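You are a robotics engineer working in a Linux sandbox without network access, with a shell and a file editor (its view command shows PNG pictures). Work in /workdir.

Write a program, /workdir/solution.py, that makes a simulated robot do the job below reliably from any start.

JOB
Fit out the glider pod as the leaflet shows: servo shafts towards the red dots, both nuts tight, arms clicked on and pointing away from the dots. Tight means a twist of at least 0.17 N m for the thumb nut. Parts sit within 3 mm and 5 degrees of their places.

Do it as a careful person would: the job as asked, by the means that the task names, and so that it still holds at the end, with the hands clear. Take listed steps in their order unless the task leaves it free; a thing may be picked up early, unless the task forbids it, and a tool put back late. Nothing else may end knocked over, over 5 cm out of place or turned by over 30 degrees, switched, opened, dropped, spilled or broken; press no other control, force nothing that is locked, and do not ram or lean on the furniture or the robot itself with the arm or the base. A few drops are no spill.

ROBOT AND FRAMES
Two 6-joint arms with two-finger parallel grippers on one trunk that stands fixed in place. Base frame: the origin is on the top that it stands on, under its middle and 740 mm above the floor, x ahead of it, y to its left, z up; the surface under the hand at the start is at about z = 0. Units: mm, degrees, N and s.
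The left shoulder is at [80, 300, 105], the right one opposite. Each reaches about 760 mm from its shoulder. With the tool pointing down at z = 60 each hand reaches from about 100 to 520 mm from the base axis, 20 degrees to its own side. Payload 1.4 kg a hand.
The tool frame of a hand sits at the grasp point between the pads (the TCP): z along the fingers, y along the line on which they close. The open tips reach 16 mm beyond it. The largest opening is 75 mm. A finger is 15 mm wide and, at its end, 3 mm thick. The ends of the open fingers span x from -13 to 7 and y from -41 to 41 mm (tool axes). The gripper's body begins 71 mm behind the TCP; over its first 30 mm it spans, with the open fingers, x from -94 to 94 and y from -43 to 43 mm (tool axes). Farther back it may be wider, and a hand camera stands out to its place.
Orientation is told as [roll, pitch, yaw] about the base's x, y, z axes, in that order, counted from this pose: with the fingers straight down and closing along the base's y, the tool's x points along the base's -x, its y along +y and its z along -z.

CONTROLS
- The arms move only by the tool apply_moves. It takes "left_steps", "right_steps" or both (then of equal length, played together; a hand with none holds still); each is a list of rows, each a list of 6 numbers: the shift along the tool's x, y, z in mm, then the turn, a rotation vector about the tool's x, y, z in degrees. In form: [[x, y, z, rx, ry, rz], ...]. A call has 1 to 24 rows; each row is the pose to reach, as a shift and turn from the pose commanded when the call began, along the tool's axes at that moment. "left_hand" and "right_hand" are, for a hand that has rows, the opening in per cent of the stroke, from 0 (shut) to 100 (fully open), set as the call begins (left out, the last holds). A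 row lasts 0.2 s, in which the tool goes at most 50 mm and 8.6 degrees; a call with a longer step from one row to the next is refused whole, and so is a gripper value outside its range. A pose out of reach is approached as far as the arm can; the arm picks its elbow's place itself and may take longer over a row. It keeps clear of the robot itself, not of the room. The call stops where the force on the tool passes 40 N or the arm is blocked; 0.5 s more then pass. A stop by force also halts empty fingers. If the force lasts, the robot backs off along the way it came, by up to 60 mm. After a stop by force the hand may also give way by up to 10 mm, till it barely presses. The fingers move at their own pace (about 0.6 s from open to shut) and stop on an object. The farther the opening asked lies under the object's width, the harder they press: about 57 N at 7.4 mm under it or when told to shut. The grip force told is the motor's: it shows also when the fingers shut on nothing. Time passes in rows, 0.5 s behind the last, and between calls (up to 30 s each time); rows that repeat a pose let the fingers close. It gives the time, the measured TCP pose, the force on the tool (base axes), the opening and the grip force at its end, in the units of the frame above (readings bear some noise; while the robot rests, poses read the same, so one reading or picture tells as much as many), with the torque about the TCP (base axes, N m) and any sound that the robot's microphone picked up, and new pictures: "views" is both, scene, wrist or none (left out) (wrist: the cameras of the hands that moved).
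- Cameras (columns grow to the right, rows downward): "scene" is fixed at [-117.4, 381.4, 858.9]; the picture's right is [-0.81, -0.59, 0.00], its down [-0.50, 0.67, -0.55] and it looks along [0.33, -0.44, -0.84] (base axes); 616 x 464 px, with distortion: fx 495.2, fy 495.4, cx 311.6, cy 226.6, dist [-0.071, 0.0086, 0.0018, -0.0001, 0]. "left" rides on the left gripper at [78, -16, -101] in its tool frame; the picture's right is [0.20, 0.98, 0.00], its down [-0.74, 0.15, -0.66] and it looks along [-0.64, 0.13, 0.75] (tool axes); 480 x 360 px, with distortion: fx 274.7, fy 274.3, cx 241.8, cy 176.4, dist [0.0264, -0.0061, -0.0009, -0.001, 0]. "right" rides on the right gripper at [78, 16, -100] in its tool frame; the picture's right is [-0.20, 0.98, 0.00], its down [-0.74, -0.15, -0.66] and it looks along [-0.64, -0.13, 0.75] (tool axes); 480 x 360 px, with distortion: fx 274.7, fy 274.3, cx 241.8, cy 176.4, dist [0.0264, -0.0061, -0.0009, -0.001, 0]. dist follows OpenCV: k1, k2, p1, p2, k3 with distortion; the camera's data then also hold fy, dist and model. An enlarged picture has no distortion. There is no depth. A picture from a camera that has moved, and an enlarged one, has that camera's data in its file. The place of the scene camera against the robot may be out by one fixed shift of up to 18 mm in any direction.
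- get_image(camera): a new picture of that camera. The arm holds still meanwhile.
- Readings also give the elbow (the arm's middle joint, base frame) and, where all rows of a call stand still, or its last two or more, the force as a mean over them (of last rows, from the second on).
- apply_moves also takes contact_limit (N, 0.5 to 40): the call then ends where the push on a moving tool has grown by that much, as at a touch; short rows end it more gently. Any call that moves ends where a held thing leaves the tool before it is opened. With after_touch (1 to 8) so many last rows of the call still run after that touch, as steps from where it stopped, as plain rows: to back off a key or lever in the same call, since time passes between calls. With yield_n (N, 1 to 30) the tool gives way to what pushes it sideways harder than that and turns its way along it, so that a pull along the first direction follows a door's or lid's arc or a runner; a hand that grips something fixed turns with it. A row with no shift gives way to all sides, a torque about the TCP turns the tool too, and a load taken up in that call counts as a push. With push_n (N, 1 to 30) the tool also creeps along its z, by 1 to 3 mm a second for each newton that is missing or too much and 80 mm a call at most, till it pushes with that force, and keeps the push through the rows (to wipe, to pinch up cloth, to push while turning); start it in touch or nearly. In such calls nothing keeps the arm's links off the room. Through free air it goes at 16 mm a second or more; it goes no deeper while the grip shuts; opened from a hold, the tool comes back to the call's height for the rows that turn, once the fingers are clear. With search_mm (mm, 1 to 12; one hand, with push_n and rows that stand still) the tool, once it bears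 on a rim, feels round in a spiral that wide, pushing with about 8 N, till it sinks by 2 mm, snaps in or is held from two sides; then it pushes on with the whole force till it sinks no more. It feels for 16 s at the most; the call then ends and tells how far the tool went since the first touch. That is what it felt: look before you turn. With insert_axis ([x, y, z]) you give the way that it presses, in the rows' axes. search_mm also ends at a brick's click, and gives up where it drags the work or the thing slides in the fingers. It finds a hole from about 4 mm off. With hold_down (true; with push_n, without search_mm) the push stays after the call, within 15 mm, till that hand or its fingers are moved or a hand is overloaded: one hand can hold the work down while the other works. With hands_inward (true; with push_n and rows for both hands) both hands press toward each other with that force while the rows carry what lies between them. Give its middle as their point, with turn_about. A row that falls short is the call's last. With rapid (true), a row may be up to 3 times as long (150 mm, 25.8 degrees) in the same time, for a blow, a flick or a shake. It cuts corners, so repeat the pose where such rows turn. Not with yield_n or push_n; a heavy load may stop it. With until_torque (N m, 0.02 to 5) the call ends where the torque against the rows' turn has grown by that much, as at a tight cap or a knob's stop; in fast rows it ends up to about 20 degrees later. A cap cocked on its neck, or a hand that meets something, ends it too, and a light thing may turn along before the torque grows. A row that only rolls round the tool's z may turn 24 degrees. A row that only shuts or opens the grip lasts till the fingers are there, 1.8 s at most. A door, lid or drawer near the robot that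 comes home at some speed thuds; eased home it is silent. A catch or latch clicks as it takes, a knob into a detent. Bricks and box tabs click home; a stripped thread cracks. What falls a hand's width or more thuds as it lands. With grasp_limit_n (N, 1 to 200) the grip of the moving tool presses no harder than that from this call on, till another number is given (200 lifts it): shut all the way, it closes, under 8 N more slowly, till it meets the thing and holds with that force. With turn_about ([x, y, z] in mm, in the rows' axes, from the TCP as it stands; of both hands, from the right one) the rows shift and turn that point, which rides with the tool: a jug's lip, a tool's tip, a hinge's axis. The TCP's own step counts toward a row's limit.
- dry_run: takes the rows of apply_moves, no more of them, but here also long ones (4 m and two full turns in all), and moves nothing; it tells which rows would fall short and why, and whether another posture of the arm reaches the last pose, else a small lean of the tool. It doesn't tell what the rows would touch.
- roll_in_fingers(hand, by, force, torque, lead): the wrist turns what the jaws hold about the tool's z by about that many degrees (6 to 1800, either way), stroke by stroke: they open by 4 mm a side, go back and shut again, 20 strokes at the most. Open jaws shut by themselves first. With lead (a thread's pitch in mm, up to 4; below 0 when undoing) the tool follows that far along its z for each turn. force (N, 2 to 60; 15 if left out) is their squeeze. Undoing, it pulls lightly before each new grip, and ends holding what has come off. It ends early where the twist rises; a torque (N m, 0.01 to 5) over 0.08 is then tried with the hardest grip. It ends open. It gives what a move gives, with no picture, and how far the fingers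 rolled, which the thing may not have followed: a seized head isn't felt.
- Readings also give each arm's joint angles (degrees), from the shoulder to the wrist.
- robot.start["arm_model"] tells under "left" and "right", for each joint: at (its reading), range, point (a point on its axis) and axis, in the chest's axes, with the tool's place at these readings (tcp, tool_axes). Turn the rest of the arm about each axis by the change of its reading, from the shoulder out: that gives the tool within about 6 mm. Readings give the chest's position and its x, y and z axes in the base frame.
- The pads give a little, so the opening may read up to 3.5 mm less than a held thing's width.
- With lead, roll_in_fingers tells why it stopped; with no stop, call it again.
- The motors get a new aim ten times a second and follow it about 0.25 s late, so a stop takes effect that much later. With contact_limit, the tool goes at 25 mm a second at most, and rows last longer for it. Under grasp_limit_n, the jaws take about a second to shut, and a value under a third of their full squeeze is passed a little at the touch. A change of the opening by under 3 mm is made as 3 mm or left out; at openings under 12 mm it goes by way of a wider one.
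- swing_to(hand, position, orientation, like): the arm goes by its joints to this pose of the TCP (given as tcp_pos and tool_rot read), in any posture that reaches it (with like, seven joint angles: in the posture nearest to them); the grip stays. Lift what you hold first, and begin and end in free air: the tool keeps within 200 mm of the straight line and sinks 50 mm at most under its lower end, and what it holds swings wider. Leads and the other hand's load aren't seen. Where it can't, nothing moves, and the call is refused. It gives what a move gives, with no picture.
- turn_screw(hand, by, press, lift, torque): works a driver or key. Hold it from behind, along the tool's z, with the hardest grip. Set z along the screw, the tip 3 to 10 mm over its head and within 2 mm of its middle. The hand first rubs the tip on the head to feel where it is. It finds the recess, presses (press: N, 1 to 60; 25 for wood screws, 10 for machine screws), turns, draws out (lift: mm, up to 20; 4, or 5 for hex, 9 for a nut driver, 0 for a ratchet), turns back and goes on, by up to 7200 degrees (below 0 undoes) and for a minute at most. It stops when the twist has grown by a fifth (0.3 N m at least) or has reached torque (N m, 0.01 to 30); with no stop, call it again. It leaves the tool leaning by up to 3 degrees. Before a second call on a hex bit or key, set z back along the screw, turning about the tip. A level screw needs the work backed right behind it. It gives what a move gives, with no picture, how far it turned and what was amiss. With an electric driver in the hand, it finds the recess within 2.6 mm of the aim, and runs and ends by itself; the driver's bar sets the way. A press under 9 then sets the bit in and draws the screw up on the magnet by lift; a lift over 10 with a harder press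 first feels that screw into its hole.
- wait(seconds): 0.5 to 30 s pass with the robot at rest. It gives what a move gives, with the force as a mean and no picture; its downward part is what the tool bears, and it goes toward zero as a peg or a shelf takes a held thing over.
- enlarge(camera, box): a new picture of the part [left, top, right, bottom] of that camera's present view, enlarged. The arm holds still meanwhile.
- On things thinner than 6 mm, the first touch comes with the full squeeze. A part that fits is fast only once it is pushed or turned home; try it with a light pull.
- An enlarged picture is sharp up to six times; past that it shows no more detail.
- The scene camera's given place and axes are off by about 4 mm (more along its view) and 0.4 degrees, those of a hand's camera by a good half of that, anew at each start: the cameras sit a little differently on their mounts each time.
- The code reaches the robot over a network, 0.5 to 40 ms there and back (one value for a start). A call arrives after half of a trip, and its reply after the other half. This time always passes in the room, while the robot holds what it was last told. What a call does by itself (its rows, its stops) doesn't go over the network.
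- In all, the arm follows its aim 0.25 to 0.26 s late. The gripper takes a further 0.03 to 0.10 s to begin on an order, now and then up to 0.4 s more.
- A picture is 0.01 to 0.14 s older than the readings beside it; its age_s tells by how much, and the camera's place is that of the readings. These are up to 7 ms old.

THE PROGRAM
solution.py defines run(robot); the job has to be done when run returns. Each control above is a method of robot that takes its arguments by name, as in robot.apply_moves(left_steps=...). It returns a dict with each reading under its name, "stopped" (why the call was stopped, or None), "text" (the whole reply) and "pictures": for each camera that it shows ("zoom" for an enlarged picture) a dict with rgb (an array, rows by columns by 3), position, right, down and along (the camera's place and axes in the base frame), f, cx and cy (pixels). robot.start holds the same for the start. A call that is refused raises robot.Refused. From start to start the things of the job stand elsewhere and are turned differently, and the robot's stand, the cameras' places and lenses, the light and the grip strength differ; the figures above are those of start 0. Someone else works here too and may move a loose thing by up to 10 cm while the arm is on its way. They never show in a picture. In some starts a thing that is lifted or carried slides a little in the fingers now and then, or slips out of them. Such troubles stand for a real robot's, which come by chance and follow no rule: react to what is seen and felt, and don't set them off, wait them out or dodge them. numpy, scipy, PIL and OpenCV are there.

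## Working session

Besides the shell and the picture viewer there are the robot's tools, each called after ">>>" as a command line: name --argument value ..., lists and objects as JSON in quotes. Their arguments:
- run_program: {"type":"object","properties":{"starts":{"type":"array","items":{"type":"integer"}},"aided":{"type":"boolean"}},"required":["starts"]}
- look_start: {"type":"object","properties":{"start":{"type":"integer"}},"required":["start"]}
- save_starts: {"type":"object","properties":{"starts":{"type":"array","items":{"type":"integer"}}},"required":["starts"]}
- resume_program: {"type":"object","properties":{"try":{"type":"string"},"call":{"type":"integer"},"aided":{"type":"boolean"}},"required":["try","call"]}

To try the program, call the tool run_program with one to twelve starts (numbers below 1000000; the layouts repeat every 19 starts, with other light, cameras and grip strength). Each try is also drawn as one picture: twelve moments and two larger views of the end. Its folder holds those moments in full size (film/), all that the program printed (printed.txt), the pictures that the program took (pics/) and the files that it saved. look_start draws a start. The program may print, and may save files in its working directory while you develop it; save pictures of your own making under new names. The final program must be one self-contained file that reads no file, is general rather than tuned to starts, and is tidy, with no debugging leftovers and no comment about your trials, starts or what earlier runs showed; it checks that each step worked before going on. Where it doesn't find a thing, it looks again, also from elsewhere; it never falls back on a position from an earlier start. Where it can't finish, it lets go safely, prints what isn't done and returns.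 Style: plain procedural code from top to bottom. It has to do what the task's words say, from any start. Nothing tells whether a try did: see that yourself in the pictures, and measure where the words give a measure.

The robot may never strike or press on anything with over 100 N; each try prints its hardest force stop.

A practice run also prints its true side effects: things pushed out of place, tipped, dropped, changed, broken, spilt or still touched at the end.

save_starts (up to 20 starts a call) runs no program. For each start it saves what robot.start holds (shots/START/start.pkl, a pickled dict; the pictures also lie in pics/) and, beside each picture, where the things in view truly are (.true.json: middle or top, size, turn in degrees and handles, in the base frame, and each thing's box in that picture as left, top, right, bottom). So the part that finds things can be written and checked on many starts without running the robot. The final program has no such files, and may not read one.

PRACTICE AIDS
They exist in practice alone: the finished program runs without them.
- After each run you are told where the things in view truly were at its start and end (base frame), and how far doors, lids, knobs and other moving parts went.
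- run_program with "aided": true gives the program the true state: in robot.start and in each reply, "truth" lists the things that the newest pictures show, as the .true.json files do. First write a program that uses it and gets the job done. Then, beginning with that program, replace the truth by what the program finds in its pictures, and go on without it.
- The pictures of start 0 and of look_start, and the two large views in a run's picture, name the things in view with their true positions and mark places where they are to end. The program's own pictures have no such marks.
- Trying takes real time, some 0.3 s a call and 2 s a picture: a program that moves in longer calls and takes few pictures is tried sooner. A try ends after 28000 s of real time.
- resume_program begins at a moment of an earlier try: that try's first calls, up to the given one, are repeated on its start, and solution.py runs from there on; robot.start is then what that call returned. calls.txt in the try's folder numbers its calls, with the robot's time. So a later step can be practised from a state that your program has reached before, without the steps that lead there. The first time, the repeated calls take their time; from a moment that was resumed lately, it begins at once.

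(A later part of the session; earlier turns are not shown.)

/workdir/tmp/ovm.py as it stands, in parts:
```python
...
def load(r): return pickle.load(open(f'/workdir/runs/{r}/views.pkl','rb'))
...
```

>>> run_program --starts '[600,601,602,603,604,605,606,607,608,609,610,611]'

```text
start 600: the program ran to its end; ended at 1950 s after 1519 calls; force stops 0; side effects: none; picture: runs/063_start600/film.png
truly, at the start (base frame, mm): standard servo middle [355.0, 378.0, 23.0], turned -128.0 degrees; standard servo middle [438.0, 341.0, 23.0], turned -5.0 degrees; standard servo middle [472.0, 127.0, 23.0], turned 4.0 degrees; clamp frame middle [414.0, 15.0, 18.0], turned -90.0 degrees; receiver battery middle [391.0, 184.0, 15.0], turned -105.0 degrees; servo arm middle [282.0, -143.0, 21.0], turned -90.0 degrees; servo arm middle [334.0, -143.0, 21.0], turned -90.0 degrees; servo arm middle [386.0, -143.0, 21.0], turned -90.0 degrees; thumb nut middle [335.0, -179.0, 15.0], turned -165.0 degrees; thumb nut middle [353.0, -8.0, 7.0], turned -139.0 degrees; top spar middle [394.0, 443.0, 15.0], turned 0.0 degrees; top spar middle [394.0, 474.0, 15.0], turned 0.0 degrees; trailing edge strip middle [394.0, 505.0, 18.0], turned 0.0 degrees; leading edge strip middle [394.0, 536.0, 20.0], turned 0.0 degrees; slotted spar middle [394.0, 567.0, 19.0], turned 0.0 degrees; glider leaflet middle [654.0, 115.0, 133.0], turned -90.0 degrees
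truly, at the end (base frame, mm): standard servo middle [285.0, 100.0, 53.0], turned -90.0 degrees; standard servo middle [285.0, 145.0, 53.0], turned -90.0 degrees; standard servo middle [285.0, 55.0, 53.0], turned -90.0 degrees; clamp frame middle [285.0, 100.0, 60.0], turned -90.0 degrees; receiver battery middle [285.0, 252.0, 57.0], turned 90.0 degrees; servo arm middle [284.0, 145.0, 76.0], turned -89.0 degrees; servo arm middle [285.0, 100.0, 76.0], turned -90.0 degrees; servo arm middle [285.0, 55.0, 76.0], turned -90.0 degrees; thumb nut middle [285.0, 10.0, 69.0], turned -94.0 degrees; thumb nut middle [285.0, 190.0, 69.0], turned 115.0 degrees; top spar middle [394.0, 443.0, 15.0], turned 0.0 degrees; top spar middle [394.0, 474.0, 15.0], turned 0.0 degrees; trailing edge strip middle [394.0, 505.0, 18.0], turned 0.0 degrees; leading edge strip middle [394.0, 536.0, 20.0], turned 0.0 degrees; slotted spar middle [394.0, 567.0, 19.0], turned 0.0 degrees; slotted spar middle [394.0, 598.0, 19.0], turned 0.0 degrees
The pod is fitted out.

start 601: the program ran to its end; ended at 1346 s after 1136 calls; force stops 0; side effects: none; picture: runs/063_start601/film.png
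truly, at the start (base frame, mm): standard servo middle [440.0, 201.0, 23.0], turned -95.0 degrees; standard servo middle [474.0, 320.0, 23.0], turned -139.0 degrees; standard servo middle [101.0, 48.0, 23.0], turned -68.0 degrees; clamp frame middle [414.0, 15.0, 18.0], turned -90.0 degrees; receiver battery middle [492.0, -66.0, 15.0], turned 27.0 degrees; servo arm middle [282.0, -143.0, 21.0], turned -90.0 degrees; servo arm middle [334.0, -143.0, 21.0], turned -90.0 degrees; servo arm middle [386.0, -143.0, 21.0], turned -90.0 degrees; thumb nut middle [149.0, -111.0, 7.0], turned -177.0 degrees; thumb nut middle [498.0, -146.0, 7.0], turned -54.0 degrees; top spar middle [394.0, 443.0, 15.0], turned 0.0 degrees; top spar middle [394.0, 474.0, 15.0], turned 0.0 degrees; trailing edge strip middle [394.0, 505.0, 18.0], turned 0.0 degrees; leading edge strip middle [394.0, 536.0, 20.0], turned 0.0 degrees; slotted spar middle [394.0, 567.0, 19.0], turned 0.0 degrees; slotted spar middle [394.0, 598.0, 19.0], turned 0.0 degrees
truly, at the end (base frame, mm): standard servo middle [285.0, 55.0, 53.0], turned -90.0 degrees; standard servo middle [285.0, 100.0, 53.0], turned -90.0 degrees; standard servo middle [285.0, 145.0, 53.0], turned -90.0 degrees; clamp frame middle [285.0, 99.0, 60.0], turned -90.0 degrees; receiver battery middle [286.0, 252.0, 57.0], turned 90.0 degrees; servo arm middle [285.0, 145.0, 76.0], turned -90.0 degrees; servo arm middle [285.0, 100.0, 76.0], turned -90.0 degrees; servo arm middle [285.0, 55.0, 76.0], turned -90.0 degrees; thumb nut middle [285.0, 10.0, 69.0], turned 179.0 degrees; thumb nut middle [285.0, 190.0, 69.0], turned 105.0 degrees; top spar middle [394.0, 443.0, 15.0], turned 0.0 degrees; top spar middle [394.0, 474.0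, 15.0], turned 0.0 degrees; trailing edge strip middle [394.0, 505.0, 18.0], turned 0.0 degrees; leading edge strip middle [394.0, 536.0, 20.0], turned 0.0 degrees; slotted spar middle [394.0, 567.0, 19.0], turned 0.0 degrees; slotted spar middle [394.0, 598.0, 19.0], turned 0.0 degrees
The pod is fitted out.

start 602: the program ran to its end; ended at 1362 s after 1111 calls; force stops 0; side effects: none; picture: runs/063_start602/film.png
truly, at the start (base frame, mm): standard servo middle [323.0, 294.0, 23.0], turned 1.0 degrees; standard servo middle [480.0, 20.0, 23.0], turned -157.0 degrees; standard servo middle [389.0, 197.0, 23.0], turned -15.0 degrees; clamp frame middle [414.0, -35.0, 18.0], turned -90.0 degrees; receiver battery middle [452.0, 181.0, 15.0], turned 108.0 degrees; servo arm middle [282.0, -193.0, 21.0], turned -90.0 degrees; servo arm middle [334.0, -193.0, 21.0], turned -90.0 degrees; servo arm middle [386.0, -193.0, 21.0], turned -90.0 degrees; thumb nut middle [411.0, -247.0, 15.0], turned 14.0 degrees; thumb nut middle [336.0, -123.0, 7.0], turned 151.0 degrees; top spar middle [394.0, 393.0, 15.0], turned 0.0 degrees; top spar middle [394.0, 424.0, 15.0], turned 0.0 degrees; trailing edge strip middle [394.0, 455.0, 18.0], turned 0.0 degrees; leading edge strip middle [394.0, 486.0, 20.0], turned 0.0 degrees; slotted spar middle [394.0, 517.0, 19.0], turned 0.0 degrees; slotted spar middle [394.0, 548.0, 19.0], turned 0.0 degrees
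truly, at the end (base frame, mm): standard servo middle [285.0, 95.0, 53.0], turned -90.0 degrees; standard servo middle [285.0, 50.0, 53.0], turned -90.0 degrees; standard servo middle [285.0, 5.0, 53.0], turned -90.0 degrees; clamp frame middle [285.0, 49.0, 60.0], turned -90.0 degrees; receiver battery middle [285.0, 202.0, 57.0], turned -91.0 degrees; servo arm middle [285.0, 95.0, 76.0], turned -89.0 degrees; servo arm middle [285.0, 50.0, 76.0], turned -89.0 degrees; servo arm middle [285.0, 5.0, 76.0], turned -89.0 degrees; thumb nut middle [285.0, 140.0, 69.0], turned -151.0 degrees; thumb nut middle [285.0, -40.0, 69.0], turned -143.0 degrees; top spar middle [394.0, 393.0, 15.0], turned 0.0 degrees; top spar middle [394.0, 424.0, 15.0], turned 0.0 degrees; trailing edge strip middle [394.0, 455.0, 18.0], turned 0.0 degrees; leading edge strip middle [394.0, 486.0, 20.0], turned 0.0 degrees; slotted spar middle [394.0, 517.0, 19.0], turned 0.0 degrees; slotted spar middle [394.0, 548.0, 19.0], turned 0.0 degrees
The pod is fitted out.

start 603: the program ran to its end; ended at 1191 s after 948 calls; force stops 0; side effects: none; picture: runs/063_start603/film.png
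truly, at the start (base frame, mm): standard servo middle [294.0, 269.0, 23.0], turned -69.0 degrees; standard servo middle [398.0, 82.0, 23.0], turned -25.0 degrees; standard servo middle [349.0, -248.0, 23.0], turned 105.0 degrees; clamp frame middle [314.0, -85.0, 18.0], turned -90.0 degrees; receiver battery middle [405.0, 218.0, 15.0], turned 173.0 degrees; servo arm middle [182.0, -243.0, 21.0], turned -90.0 degrees; servo arm middle [234.0, -243.0, 21.0], turned -90.0 degrees; servo arm middle [286.0, -243.0, 21.0], turned -90.0 degrees; thumb nut middle [208.0, -176.0, 7.0], turned 38.0 degrees; thumb nut middle [227.0, -306.0, 15.0], turned 144.0 degrees; top spar middle [294.0, 343.0, 15.0], turned 0.0 degrees; top spar middle [294.0, 374.0, 15.0], turned 0.0 degrees; trailing edge strip middle [294.0, 405.0, 18.0], turned 0.0 degrees; leading edge strip middle [294.0, 436.0, 20.0], turned 0.0 degrees; slotted spar middle [294.0, 467.0, 19.0], turned 0.0 degrees; slotted spar middle [294.0, 498.0, 19.0], turned 0.0 degrees
truly, at the end (base frame, mm): standard servo middle [185.0, -45.0, 53.0], turned -90.0 degrees; standard servo middle [185.0, 45.0, 53.0], turned -90.0 degrees; standard servo middle [185.0, 0.0, 53.0], turned -90.0 degrees; clamp frame middle [185.0, 1.0, 60.0], turned -90.0 degrees; receiver battery middle [186.0, 151.0, 57.0], turned 90.0 degrees; servo arm middle [185.0, 0.0, 76.0], turned -89.0 degrees; servo arm middle [185.0, -44.0, 76.0], turned -91.0 degrees; servo arm middle [185.0, 45.0, 76.0], turned -89.0 degrees; thumb nut middle [185.0, 90.0, 69.0], turned 123.0 degrees; thumb nut middle [185.0, -90.0, 69.0], turned 66.0 degrees; top spar middle [294.0, 374.0, 15.0], turned 0.0 degrees; trailing edge strip middle [294.0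, 405.0, 18.0], turned 0.0 degrees; top spar middle [294.0, 343.0, 15.0], turned 0.0 degrees; leading edge strip middle [294.0, 436.0, 20.0], turned 0.0 degrees; slotted spar middle [294.0, 467.0, 19.0], turned 0.0 degrees; glider leaflet middle [538.0, -63.0, 133.0], turned -90.0 degrees
The pod is fitted out.

start 604: the program ran to its end; ended at 1133 s after 861 calls; force stops 0; side effects: none; picture: runs/063_start604/film.png
truly, at the start (base frame, mm): standard servo middle [254.0, -94.0, 23.0], turned 7.0 degrees; standard servo middle [390.0, 26.0, 23.0], turned -77.0 degrees; standard servo middle [397.0, -142.0, 23.0], turned 43.0 degrees; clamp frame middle [314.0, -135.0, 18.0], turned -90.0 degrees; receiver battery middle [310.0, 74.0, 15.0], turned -171.0 degrees; servo arm middle [182.0, -293.0, 21.0], turned -90.0 degrees; servo arm middle [234.0, -293.0, 21.0], turned -90.0 degrees; servo arm middle [286.0, -293.0, 21.0], turned -90.0 degrees; thumb nut middle [365.0, -339.0, 7.0], turned -3.0 degrees; thumb nut middle [377.0, -219.0, 7.0], turned 94.0 degrees; top spar middle [294.0, 293.0, 15.0], turned 0.0 degrees; top spar middle [294.0, 324.0, 15.0], turned 0.0 degrees; trailing edge strip middle [294.0, 355.0, 18.0], turned 0.0 degrees; leading edge strip middle [294.0, 386.0, 20.0], turned 0.0 degrees; slotted spar middle [294.0, 417.0, 19.0], turned 0.0 degrees; slotted spar middle [294.0, 448.0, 19.0], turned 0.0 degrees
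truly, at the end (base frame, mm): standard servo middle [185.0, -5.0, 53.0], turned -90.0 degrees; standard servo middle [185.0, -95.0, 53.0], turned -90.0 degrees; standard servo middle [185.0, -50.0, 53.0], turned -90.0 degrees; clamp frame middle [185.0, -50.0, 60.0], turned -90.0 degrees; receiver battery middle [185.0, 103.0, 57.0], turned 90.0 degrees; servo arm middle [184.0, -4.0, 76.0], turned -91.0 degrees; servo arm middle [184.0, -50.0, 76.0], turned -89.0 degrees; servo arm middle [184.0, -95.0, 76.0], turned -90.0 degrees; thumb nut middle [185.0, -140.0, 69.0], turned 44.0 degrees; thumb nut middle [185.0, 40.0, 69.0], turned 8.0 degrees; leading edge strip middle [294.0, 386.0, 20.0], turned 0.0 degrees; trailing edge strip middle [294.0, 355.0, 18.0], turned 0.0 degrees; top spar middle [294.0, 324.0, 15.0], turned 0.0 degrees; glider leaflet middle [543.0, -80.0, 133.0], turned -90.0 degrees
The pod is fitted out.

start 605: the program ran to its end; ended at 1213 s after 968 calls; force stops 0; side effects: none; picture: runs/063_start605/film.png
truly, at the start (base frame, mm): standard servo middle [508.0, 136.0, 23.0], turned -23.0 degrees; standard servo middle [380.0, 176.0, 23.0], turned -162.0 degrees; clamp frame middle [414.0, -135.0, 18.0], turned -90.0 degrees; receiver battery middle [483.0, 239.0, 15.0], turned 20.0 degrees; servo arm middle [282.0, -293.0, 21.0], turned -90.0 degrees; servo arm middle [334.0, -293.0, 21.0], turned -90.0 degrees; servo arm middle [386.0, -293.0, 21.0], turned -90.0 degrees; thumb nut middle [207.0, -399.0, 7.0], turned 122.0 degrees; thumb nut middle [467.0, -303.0, 7.0], turned 161.0 degrees; top spar middle [394.0, 293.0, 15.0], turned 0.0 degrees; top spar middle [394.0, 324.0, 15.0], turned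 0.0 degrees; trailing edge strip middle [394.0, 355.0, 18.0], turned 0.0 degrees; leading edge strip middle [394.0, 386.0, 20.0], turned 0.0 degrees; slotted spar middle [394.0, 417.0, 19.0], turned 0.0 degrees; slotted spar middle [394.0, 448.0, 19.0], turned 0.0 degrees; glider leaflet middle [627.0, -156.0, 133.0], turned -85.0 degrees
truly, at the end (base frame, mm): standard servo middle [285.0, -95.0, 53.0], turned -90.0 degrees; standard servo middle [285.0, -5.0, 53.0], turned -90.0 degrees; standard servo middle [285.0, -50.0, 53.0], turned -90.0 degrees; clamp frame middle [285.0, -51.0, 60.0], turned 90.0 degrees; receiver battery middle [286.0, 102.0, 57.0], turned -90.0 degrees; servo arm middle [285.0, -5.0, 76.0], turned -90.0 degrees; servo arm middle [285.0, -50.0, 76.0], turned -92.0 degrees; servo arm middle [284.0, -95.0, 76.0], turned -90.0 degrees; thumb nut middle [285.0, -140.0, 69.0], turned -170.0 degrees; thumb nut middle [285.0, 40.0, 69.0], turned -125.0 degrees; trailing edge strip middle [394.0, 355.0, 18.0], turned 0.0 degrees; leading edge strip middle [394.0, 386.0, 20.0], turned 0.0 degrees; top spar middle [394.0, 324.0, 15.0], turned 0.0 degrees; slotted spar middle [394.0, 417.0, 19.0], turned 0.0 degrees; top spar middle [394.0, 293.0, 15.0], turned 0.0 degrees; slotted spar middle [394.0, 448.0, 19.0], turned 0.0 degrees
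The pod is fitted out.

start 606: the program ran to its end; ended at 1322 s after 1242 calls; force stops 0; side effects: none; picture: runs/063_start606/film.png
truly, at the start (base frame, mm): standard servo middle [256.0, 293.0, 23.0], turned 45.0 degrees; standard servo middle [258.0, 108.0, 23.0], turned 21.0 degrees; standard servo middle [320.0, 121.0, 23.0], turned -161.0 degrees; clamp frame middle [314.0, -85.0, 18.0], turned -90.0 degrees; receiver battery middle [290.0, 211.0, 15.0], turned -170.0 degrees; servo arm middle [182.0, -243.0, 21.0], turned -90.0 degrees; servo arm middle [234.0, -243.0, 21.0], turned -90.0 degrees; servo arm middle [286.0, -243.0, 21.0], turned -90.0 degrees; thumb nut middle [121.0, -199.0, 7.0], turned -40.0 degrees; thumb nut middle [129.0, -355.0, 7.0], turned 127.0 degrees; top spar middle [294.0, 343.0, 15.0], turned 0.0 degrees; top spar middle [294.0, 374.0, 15.0], turned 0.0 degrees; trailing edge strip middle [294.0, 405.0, 18.0], turned 0.0 degrees; leading edge strip middle [294.0, 436.0, 20.0], turned 0.0 degrees; slotted spar middle [294.0, 467.0, 19.0], turned 0.0 degrees; slotted spar middle [294.0, 498.0, 19.0], turned 0.0 degrees
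truly, at the end (base frame, mm): standard servo middle [185.0, 0.0, 53.0], turned -90.0 degrees; standard servo middle [185.0, 45.0, 53.0], turned -90.0 degrees; standard servo middle [185.0, -45.0, 53.0], turned -90.0 degrees; clamp frame middle [185.0, 1.0, 60.0], turned -90.0 degrees; receiver battery middle [185.0, 153.0, 57.0], turned 90.0 degrees; servo arm middle [184.0, -45.0, 76.0], turned -90.0 degrees; servo arm middle [184.0, 1.0, 76.0], turned -92.0 degrees; servo arm middle [184.0, 45.0, 76.0], turned -90.0 degrees; thumb nut middle [185.0, -90.0, 69.0], turned -32.0 degrees; thumb nut middle [185.0, 90.0, 69.0], turned 44.0 degrees; top spar middle [294.0, 374.0, 15.0], turned 0.0 degrees; trailing edge strip middle [294.0, 405.0, 18.0], turned 0.0 degrees; top spar middle [294.0, 343.0, 15.0], turned 0.0 degrees; leading edge strip middle [294.0, 436.0, 20.0], turned 0.0 degrees; slotted spar middle [294.0, 467.0, 19.0], turned 0.0 degrees; slotted spar middle [294.0, 498.0, 19.0], turned 0.0 degrees
The pod is fitted out.

start 607: the program ran to its end; ended at 1270 s after 1240 calls; force stops 0; side effects: none; picture: runs/063_start607/film.png
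truly, at the start (base frame, mm): standard servo middle [479.0, 274.0, 23.0], turned -33.0 degrees; standard servo middle [348.0, 233.0, 23.0], turned -174.0 degrees; clamp frame middle [414.0, -85.0, 18.0], turned -90.0 degrees; receiver battery middle [494.0, -7.0, 15.0], turned -125.0 degrees; servo arm middle [282.0, -243.0, 21.0], turned -90.0 degrees; servo arm middle [334.0, -243.0, 21.0], turned -90.0 degrees; servo arm middle [386.0, -243.0, 21.0], turned -90.0 degrees; thumb nut middle [206.0, -199.0, 7.0], turned 34.0 degrees; thumb nut middle [268.0, -281.0, 15.0], turned -109.0 degrees; top spar middle [394.0, 343.0, 15.0], turned 0.0 degrees; top spar middle [394.0, 374.0, 15.0], turned 0.0 degrees; trailing edge strip middle [394.0, 405.0, 18.0], turned 0.0 degrees; leading edge strip middle [394.0, 436.0, 20.0], turned 0.0 degrees; slotted spar middle [394.0, 467.0, 19.0], turned 0.0 degrees; slotted spar middle [394.0, 498.0, 19.0], turned 0.0 degrees; glider leaflet middle [640.0, -63.0, 133.0], turned -91.0 degrees
truly, at the end (base frame, mm): standard servo middle [285.0, -45.0, 53.0], turned -90.0 degrees; standard servo middle [285.0, 45.0, 53.0], turned -90.0 degrees; standard servo middle [285.0, 0.0, 53.0], turned -90.0 degrees; clamp frame middle [285.0, 1.0, 60.0], turned -90.0 degrees; receiver battery middle [285.0, 153.0, 57.0], turned -90.0 degrees; servo arm middle [285.0, 45.0, 76.0], turned -90.0 degrees; servo arm middle [284.0, 1.0, 76.0], turned -91.0 degrees; servo arm middle [285.0, -44.0, 76.0], turned -91.0 degrees; thumb nut middle [285.0, -90.0, 69.0], turned 120.0 degrees; thumb nut middle [285.0, 90.0, 69.0], turned 62.0 degrees; top spar middle [394.0, 374.0, 15.0], turned 0.0 degrees; trailing edge strip middle [394.0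, 405.0, 18.0], turned 0.0 degrees; top spar middle [394.0, 343.0, 15.0], turned 0.0 degrees; leading edge strip middle [394.0, 436.0, 20.0], turned 0.0 degrees; slotted spar middle [394.0, 467.0, 19.0], turned 0.0 degrees; slotted spar middle [394.0, 498.0, 19.0], turned 0.0 degrees
The pod is fitted out.

start 608: the program ran to its end; ended at 1219 s after 998 calls; force stops 1, the hardest at 40 N; side effects: none; picture: runs/063_start608/film.png
truly, at the start (base frame, mm): standard servo middle [398.0, -132.0, 23.0], turned -71.0 degrees; standard servo middle [329.0, 180.0, 23.0], turned -80.0 degrees; standard servo middle [324.0, 120.0, 23.0], turned 137.0 degrees; clamp frame middle [314.0, -85.0, 18.0], turned -90.0 degrees; receiver battery middle [245.0, 281.0, 15.0], turned -135.0 degrees; servo arm middle [182.0, -243.0, 21.0], turned -90.0 degrees; servo arm middle [234.0, -243.0, 21.0], turned -90.0 degrees; servo arm middle [286.0, -243.0, 21.0], turned -90.0 degrees; thumb nut middle [404.0, -300.0, 7.0], turned 134.0 degrees; thumb nut middle [226.0, -365.0, 7.0], turned -72.0 degrees; top spar middle [294.0, 343.0, 15.0], turned 0.0 degrees; top spar middle [294.0, 374.0, 15.0], turned 0.0 degrees; trailing edge strip middle [294.0, 405.0, 18.0], turned 0.0 degrees; leading edge strip middle [294.0, 436.0, 20.0], turned 0.0 degrees; slotted spar middle [294.0, 467.0, 19.0], turned 0.0 degrees; slotted spar middle [294.0, 498.0, 19.0], turned 0.0 degrees
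truly, at the end (base frame, mm): standard servo middle [185.0, 45.0, 53.0], turned -90.0 degrees; standard servo middle [185.0, -45.0, 53.0], turned -90.0 degrees; standard servo middle [185.0, 0.0, 53.0], turned -90.0 degrees; clamp frame middle [186.0, 0.0, 60.0], turned -90.0 degrees; receiver battery middle [185.0, 152.0, 57.0], turned 90.0 degrees; servo arm middle [185.0, -45.0, 76.0], turned -89.0 degrees; servo arm middle [185.0, 45.0, 76.0], turned -89.0 degrees; servo arm middle [185.0, 0.0, 76.0], turned -89.0 degrees; thumb nut middle [185.0, 90.0, 69.0], turned -47.0 degrees; thumb nut middle [185.0, -90.0, 69.0], turned -102.0 degrees; top spar middle [294.0, 374.0, 15.0], turned 0.0 degrees; trailing edge strip middle [294.0, 405.0, 18.0], turned 0.0 degrees; top spar middle [294.0, 343.0, 15.0], turned 0.0 degrees; leading edge strip middle [294.0, 436.0, 20.0], turned 0.0 degrees; slotted spar middle [294.0, 467.0, 19.0], turned 0.0 degrees; wing joiner rod middle [367.0, 625.0, 24.0], turned -90.0 degrees
The pod is fitted out.

start 609: the program ran to its end; ended at 1307 s after 1126 calls; force stops 0; side effects: none; picture: runs/063_start609/film.png
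truly, at the start (base frame, mm): standard servo middle [464.0, 234.0, 23.0], turned 32.0 degrees; standard servo middle [395.0, 51.0, 23.0], turned -107.0 degrees; standard servo middle [419.0, 136.0, 23.0], turned -106.0 degrees; clamp frame middle [414.0, -85.0, 18.0], turned -90.0 degrees; receiver battery middle [397.0, 225.0, 15.0], turned 45.0 degrees; servo arm middle [282.0, -243.0, 21.0], turned -90.0 degrees; servo arm middle [334.0, -243.0, 21.0], turned -90.0 degrees; servo arm middle [386.0, -243.0, 21.0], turned -90.0 degrees; thumb nut middle [483.0, -55.0, 7.0], turned 13.0 degrees; thumb nut middle [243.0, -318.0, 7.0], turned -38.0 degrees; top spar middle [394.0, 343.0, 15.0], turned 0.0 degrees; top spar middle [394.0, 374.0, 15.0], turned 0.0 degrees; trailing edge strip middle [394.0, 405.0, 18.0], turned 0.0 degrees; leading edge strip middle [394.0, 436.0, 20.0], turned 0.0 degrees; slotted spar middle [394.0, 467.0, 19.0], turned 0.0 degrees; slotted spar middle [394.0, 498.0, 19.0], turned 0.0 degrees
truly, at the end (base frame, mm): standard servo middle [285.0, 45.0, 53.0], turned -90.0 degrees; standard servo middle [285.0, 0.0, 53.0], turned -90.0 degrees; standard servo middle [285.0, -45.0, 53.0], turned -90.0 degrees; clamp frame middle [286.0, 0.0, 60.0], turned 90.0 degrees; receiver battery middle [285.0, 152.0, 57.0], turned -91.0 degrees; servo arm middle [285.0, 45.0, 76.0], turned -90.0 degrees; servo arm middle [285.0, 0.0, 76.0], turned -90.0 degrees; servo arm middle [284.0, -45.0, 76.0], turned -89.0 degrees; thumb nut middle [285.0, 90.0, 69.0], turned 38.0 degrees; thumb nut middle [285.0, -90.0, 69.0], turned -111.0 degrees; top spar middle [394.0, 374.0, 15.0], turned 0.0 degrees; trailing edge strip middle [394.0,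 405.0, 18.0], turned 0.0 degrees; top spar middle [394.0, 343.0, 15.0], turned 0.0 degrees; leading edge strip middle [394.0, 436.0, 20.0], turned 0.0 degrees; slotted spar middle [394.0, 467.0, 19.0], turned 0.0 degrees; slotted spar middle [394.0, 498.0, 19.0], turned 0.0 degrees
The pod is fitted out.

start 610: the program ran to its end; ended at 1323 s after 1164 calls; force stops 0; side effects: none; picture: runs/063_start610/film.png
truly, at the start (base frame, mm): standard servo middle [323.0, 241.0, 23.0], turned -85.0 degrees; standard servo middle [341.0, -197.0, 23.0], turned -41.0 degrees; clamp frame middle [414.0, -85.0, 18.0], turned -90.0 degrees; receiver battery middle [511.0, 268.0, 15.0], turned -158.0 degrees; servo arm middle [282.0, -243.0, 21.0], turned -90.0 degrees; servo arm middle [334.0, -243.0, 21.0], turned -90.0 degrees; servo arm middle [386.0, -243.0, 21.0], turned -90.0 degrees; thumb nut middle [191.0, -229.0, 7.0], turned 152.0 degrees; thumb nut middle [472.0, -175.0, 7.0], turned -85.0 degrees; top spar middle [394.0, 343.0, 15.0], turned 0.0 degrees; top spar middle [394.0, 374.0, 15.0], turned 0.0 degrees; trailing edge strip middle [394.0, 405.0, 18.0], turned 0.0 degrees; leading edge strip middle [394.0, 436.0, 20.0], turned 0.0 degrees; slotted spar middle [394.0, 467.0, 19.0], turned 0.0 degrees; slotted spar middle [394.0, 498.0, 19.0], turned 0.0 degrees; wing joiner rod middle [467.0, 625.0, 24.0], turned -90.0 degrees
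truly, at the end (base frame, mm): standard servo middle [285.0, 45.0, 53.0], turned -90.0 degrees; standard servo middle [285.0, 0.0, 53.0], turned -90.0 degrees; standard servo middle [285.0, -45.0, 53.0], turned -90.0 degrees; clamp frame middle [285.0, 0.0, 60.0], turned -90.0 degrees; receiver battery middle [286.0, 152.0, 57.0], turned 90.0 degrees; servo arm middle [285.0, 45.0, 76.0], turned -90.0 degrees; servo arm middle [284.0, 0.0, 76.0], turned -90.0 degrees; servo arm middle [285.0, -44.0, 76.0], turned -91.0 degrees; thumb nut middle [285.0, -90.0, 69.0], turned 70.0 degrees; thumb nut middle [285.0, 90.0, 69.0], turned 160.0 degrees; top spar middle [394.0, 374.0, 15.0], turned 0.0 degrees; top spar middle [394.0, 343.0, 15.0], turned 0.0 degrees; trailing edge strip middle [394.0, 405.0, 18.0], turned 0.0 degrees; leading edge strip middle [394.0, 436.0, 20.0], turned 0.0 degrees; slotted spar middle [394.0, 467.0, 19.0], turned 0.0 degrees; slotted spar middle [394.0, 498.0, 19.0], turned 0.0 degrees
The pod is fitted out.

start 611: the program ran to its end; ended at 1138 s after 980 calls; force stops 0; side effects: none; picture: runs/063_start611/film.png
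truly, at the start (base frame, mm): standard servo middle [152.0, 159.0, 23.0], turned -113.0 degrees; standard servo middle [307.0, 97.0, 23.0], turned 35.0 degrees; standard servo middle [401.0, -82.0, 23.0], turned 45.0 degrees; clamp frame middle [314.0, -185.0, 18.0], turned -90.0 degrees; receiver battery middle [289.0, -37.0, 15.0], turned 66.0 degrees; servo arm middle [182.0, -343.0, 21.0], turned -90.0 degrees; servo arm middle [234.0, -343.0, 21.0], turned -90.0 degrees; servo arm middle [286.0, -343.0, 21.0], turned -90.0 degrees; thumb nut middle [241.0, -278.0, 7.0], turned -135.0 degrees; thumb nut middle [380.0, -350.0, 7.0], turned -139.0 degrees; trailing edge strip middle [294.0, 305.0, 18.0], turned 0.0 degrees; top spar middle [294.0, 274.0, 15.0], turned 0.0 degrees; leading edge strip middle [294.0, 336.0, 20.0], turned 0.0 degrees; top spar middle [294.0, 243.0, 15.0], turned 0.0 degrees; slotted spar middle [294.0, 367.0, 19.0], turned 0.0 degrees; slotted spar middle [294.0, 398.0, 19.0], turned 0.0 degrees
truly, at the end (base frame, mm): standard servo middle [185.0, -55.0, 53.0], turned -90.0 degrees; standard servo middle [185.0, -145.0, 53.0], turned -90.0 degrees; standard servo middle [185.0, -100.0, 53.0], turned -90.0 degrees; clamp frame middle [185.0, -99.0, 60.0], turned 90.0 degrees; receiver battery middle [185.0, 51.0, 57.0], turned 90.0 degrees; servo arm middle [184.0, -54.0, 76.0], turned -91.0 degrees; servo arm middle [184.0, -100.0, 76.0], turned -89.0 degrees; servo arm middle [184.0, -145.0, 76.0], turned -90.0 degrees; thumb nut middle [185.0, -10.0, 69.0], turned -52.0 degrees; thumb nut middle [185.0, -190.0, 69.0], turned -97.0 degrees; trailing edge strip middle [294.0, 305.0, 18.0], turned 0.0 degrees; top spar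 middle [294.0, 274.0, 15.0], turned 0.0 degrees; top spar middle [294.0, 243.0, 15.0], turned 0.0 degrees; glider leaflet middle [554.0, -134.0, 133.0], turned -90.0 degrees
The pod is fitted out.
```

View /workdir/runs/063_start600/film.png

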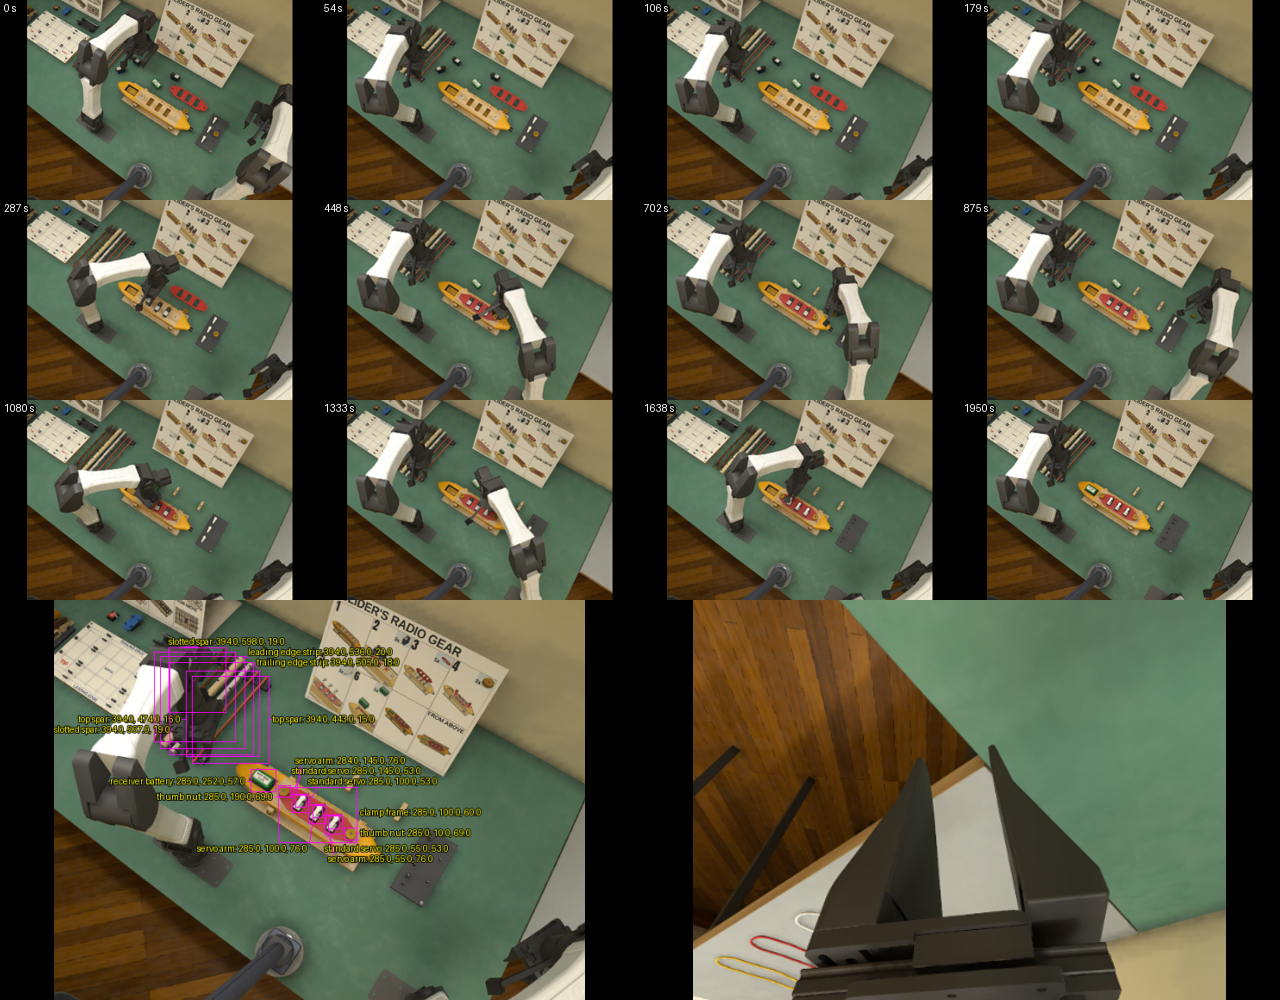

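```bash
cd /workdir && ls runs/063_start600 && head -5 runs/063_start600/calls.txt && for s in 600 601 602 603 604 605 606 607 608 609 610 611; do echo "== $s"; grep -i -E "thud|left the|leaves|slip|force pass|stopped|crack|pop" runs/063_start$s/calls.txt | cut -c1-200 | head -20; done
```

```text
calls.txt
film
film.png
pics
printed.txt
solution.py
1 1.6 s apply_moves
2 2.6 s wait
3 2.6 s get_image
4 2.7 s enlarge
5 6.5 s apply_moves
== 600
== 601
== 602
== 603
== 604
== 605
== 606
== 607
== 608
== 609
== 610
== 611
```

```bash
cd /workdir && ls runs/063_start600/pics | wc -l && ls runs/063_start600/pics | head -12 && cat runs/063_start600/pics/$(ls runs/063_start600/pics | grep json | sed -n 30p) | head -40; ls tmp/*.py | tr '\n' ' '; awk '$2>380 && $2<1000' runs/063_start600/calls.txt | awk '{print $4}' | sort | uniq -c; grep -c . runs/063_start608/calls.txt; grep -v -E "^[0-9]+ [0-9.]+ s [a-z_]+$" runs/063_start608/calls.txt | head
```

```text
862
000_left.json
000_left.png
000_right.json
000_right.png
000_scene.json
000_scene.png
003_left.json
003_left.png
004_zoom.json
004_zoom.png
008_left.json
008_left.png
{"position": [204.0, -335.9, 250.4], "right": [-0.8536, 0.5209, -0.0021], "down": [0.392, 0.645, 0.6559], "along": [0.3431, 0.559, -0.7548], "f": 274.7, "cx": 241.8, "cy": 176.4, "fy": 274.3, "dist": [0.0264, -0.0061, -0.0009, -0.001, 0], "model": "radial", "age_s": 0.041}tmp/ba.py tmp/ba2.py tmp/cal1.py tmp/cal2.py tmp/cal3.py tmp/cal4.py tmp/cal5.py tmp/conv.py tmp/cover.py tmp/drops.py tmp/e1.py tmp/e2.py tmp/e3.py tmp/e4.py tmp/e5.py tmp/ed.py tmp/fing.py tmp/fing2.py tmp/kin.py tmp/lib0.py tmp/lm.py tmp/m_fing.py tmp/m_rest.py tmp/m_servo.py tmp/m_servo2.py tmp/meas.py tmp/mg.py tmp/mont.py tmp/nutmos.py tmp/nutset.py tmp/ov.py tmp/ovm.py tmp/reach.py tmp/sd.py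 tmp/sm.py tmp/snap.py tmp/snap2.py tmp/solution_plain_050.py tmp/solution_plain_062.py tmp/t1.py tmp/t10.py tmp/t11.py tmp/t12.py tmp/t13.py tmp/t14.py tmp/t15.py tmp/t16.py tmp/t2.py tmp/t3.py tmp/t4.py tmp/t5.py tmp/t6.py tmp/t7.py tmp/t8.py tmp/t9.py tmp/t_116.py tmp/t_302.py tmp/t_R.py tmp/t_bat.py tmp/t_bay.py tmp/t_cand.py tmp/t_carve.py tmp/t_cen.py tmp/t_col.py tmp/t_fing.py tmp/t_fing2.py tmp/t_gl.py tmp/t_gl2.py tmp/t_held.py tmp/t_inh.py tmp/t_j.py tmp/t_lie.py tmp/t_lie2.py tmp/t_low.py tmp/t_map.py tmp/t_msk.py tmp/t_near.py tmp/t_nut.py tmp/t_nut2.py tmp/t_nut3.py tmp/t_ortho.py tmp/t_plan.py tmp/t_plan2.py tmp/t_pos.py tmp/t_set.py tmp/t_slid.py tmp/t_slide.py tmp/t_spot.py tmp/t_stat.py tmp/t_stock.py tmp/t_turn.py tmp/t_turn2.py tmp/t_turn3.py tmp/vis.py tmp/vv.py     216 apply_moves
     37 dry_run
     46 enlarge
     46 get_image
     46 wait
998
```

```bash
cd /workdir && cat > tmp/seq.py <<'EOF'
import sys,glob,json,os
from PIL import Image, ImageDraw
run,t0,t1=sys.argv[1],float(sys.argv[2]),float(sys.argv[3]); kind=sys.argv[4] if len(sys.argv)>4 else 'zoom'; cols=int(sys.argv[5]) if len(sys.argv)>5 else 8
T={int(l.split()[0]):float(l.split()[1]) for l in open(f'runs/{run}/calls.txt')}
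fs=[]
for f in glob.glob(f'runs/{run}/pics/*.png'):
    n,k=os.path.basename(f)[:-4].split('_'); n=int(n)
    if n in T and t0<=T[n]<=t1 and (k==kind or kind=='hand' and k in('left','right')): fs.append((n,f))
fs.sort(); w=1600//cols; h=w*3//4
M=Image.new('RGB',(cols*w,-(-len(fs)//cols)*h))
for i,(n,f) in enumerate(fs):
    im=Image.open(f).convert('RGB').resize((w,h)); d=ImageDraw.Draw(im); p=json.load(open(f[:-3]+'json'))['position']
    d.rectangle((0,0,w,11),fill=(0,0,0)); d.text((1,0),f'{n} {T[n]:.0f}s {p[0]:.0f},{p[1]:.0f},{p[2]:.0f}',fill=(255,255,0)); M.paste(im,(i%cols*w,i//cols*h))
M.save('tmp/seq.png'); print(len(fs))
EOF
python tmp/seq.py 063_start600 380 1000 zoom 8
```

```text
43
```

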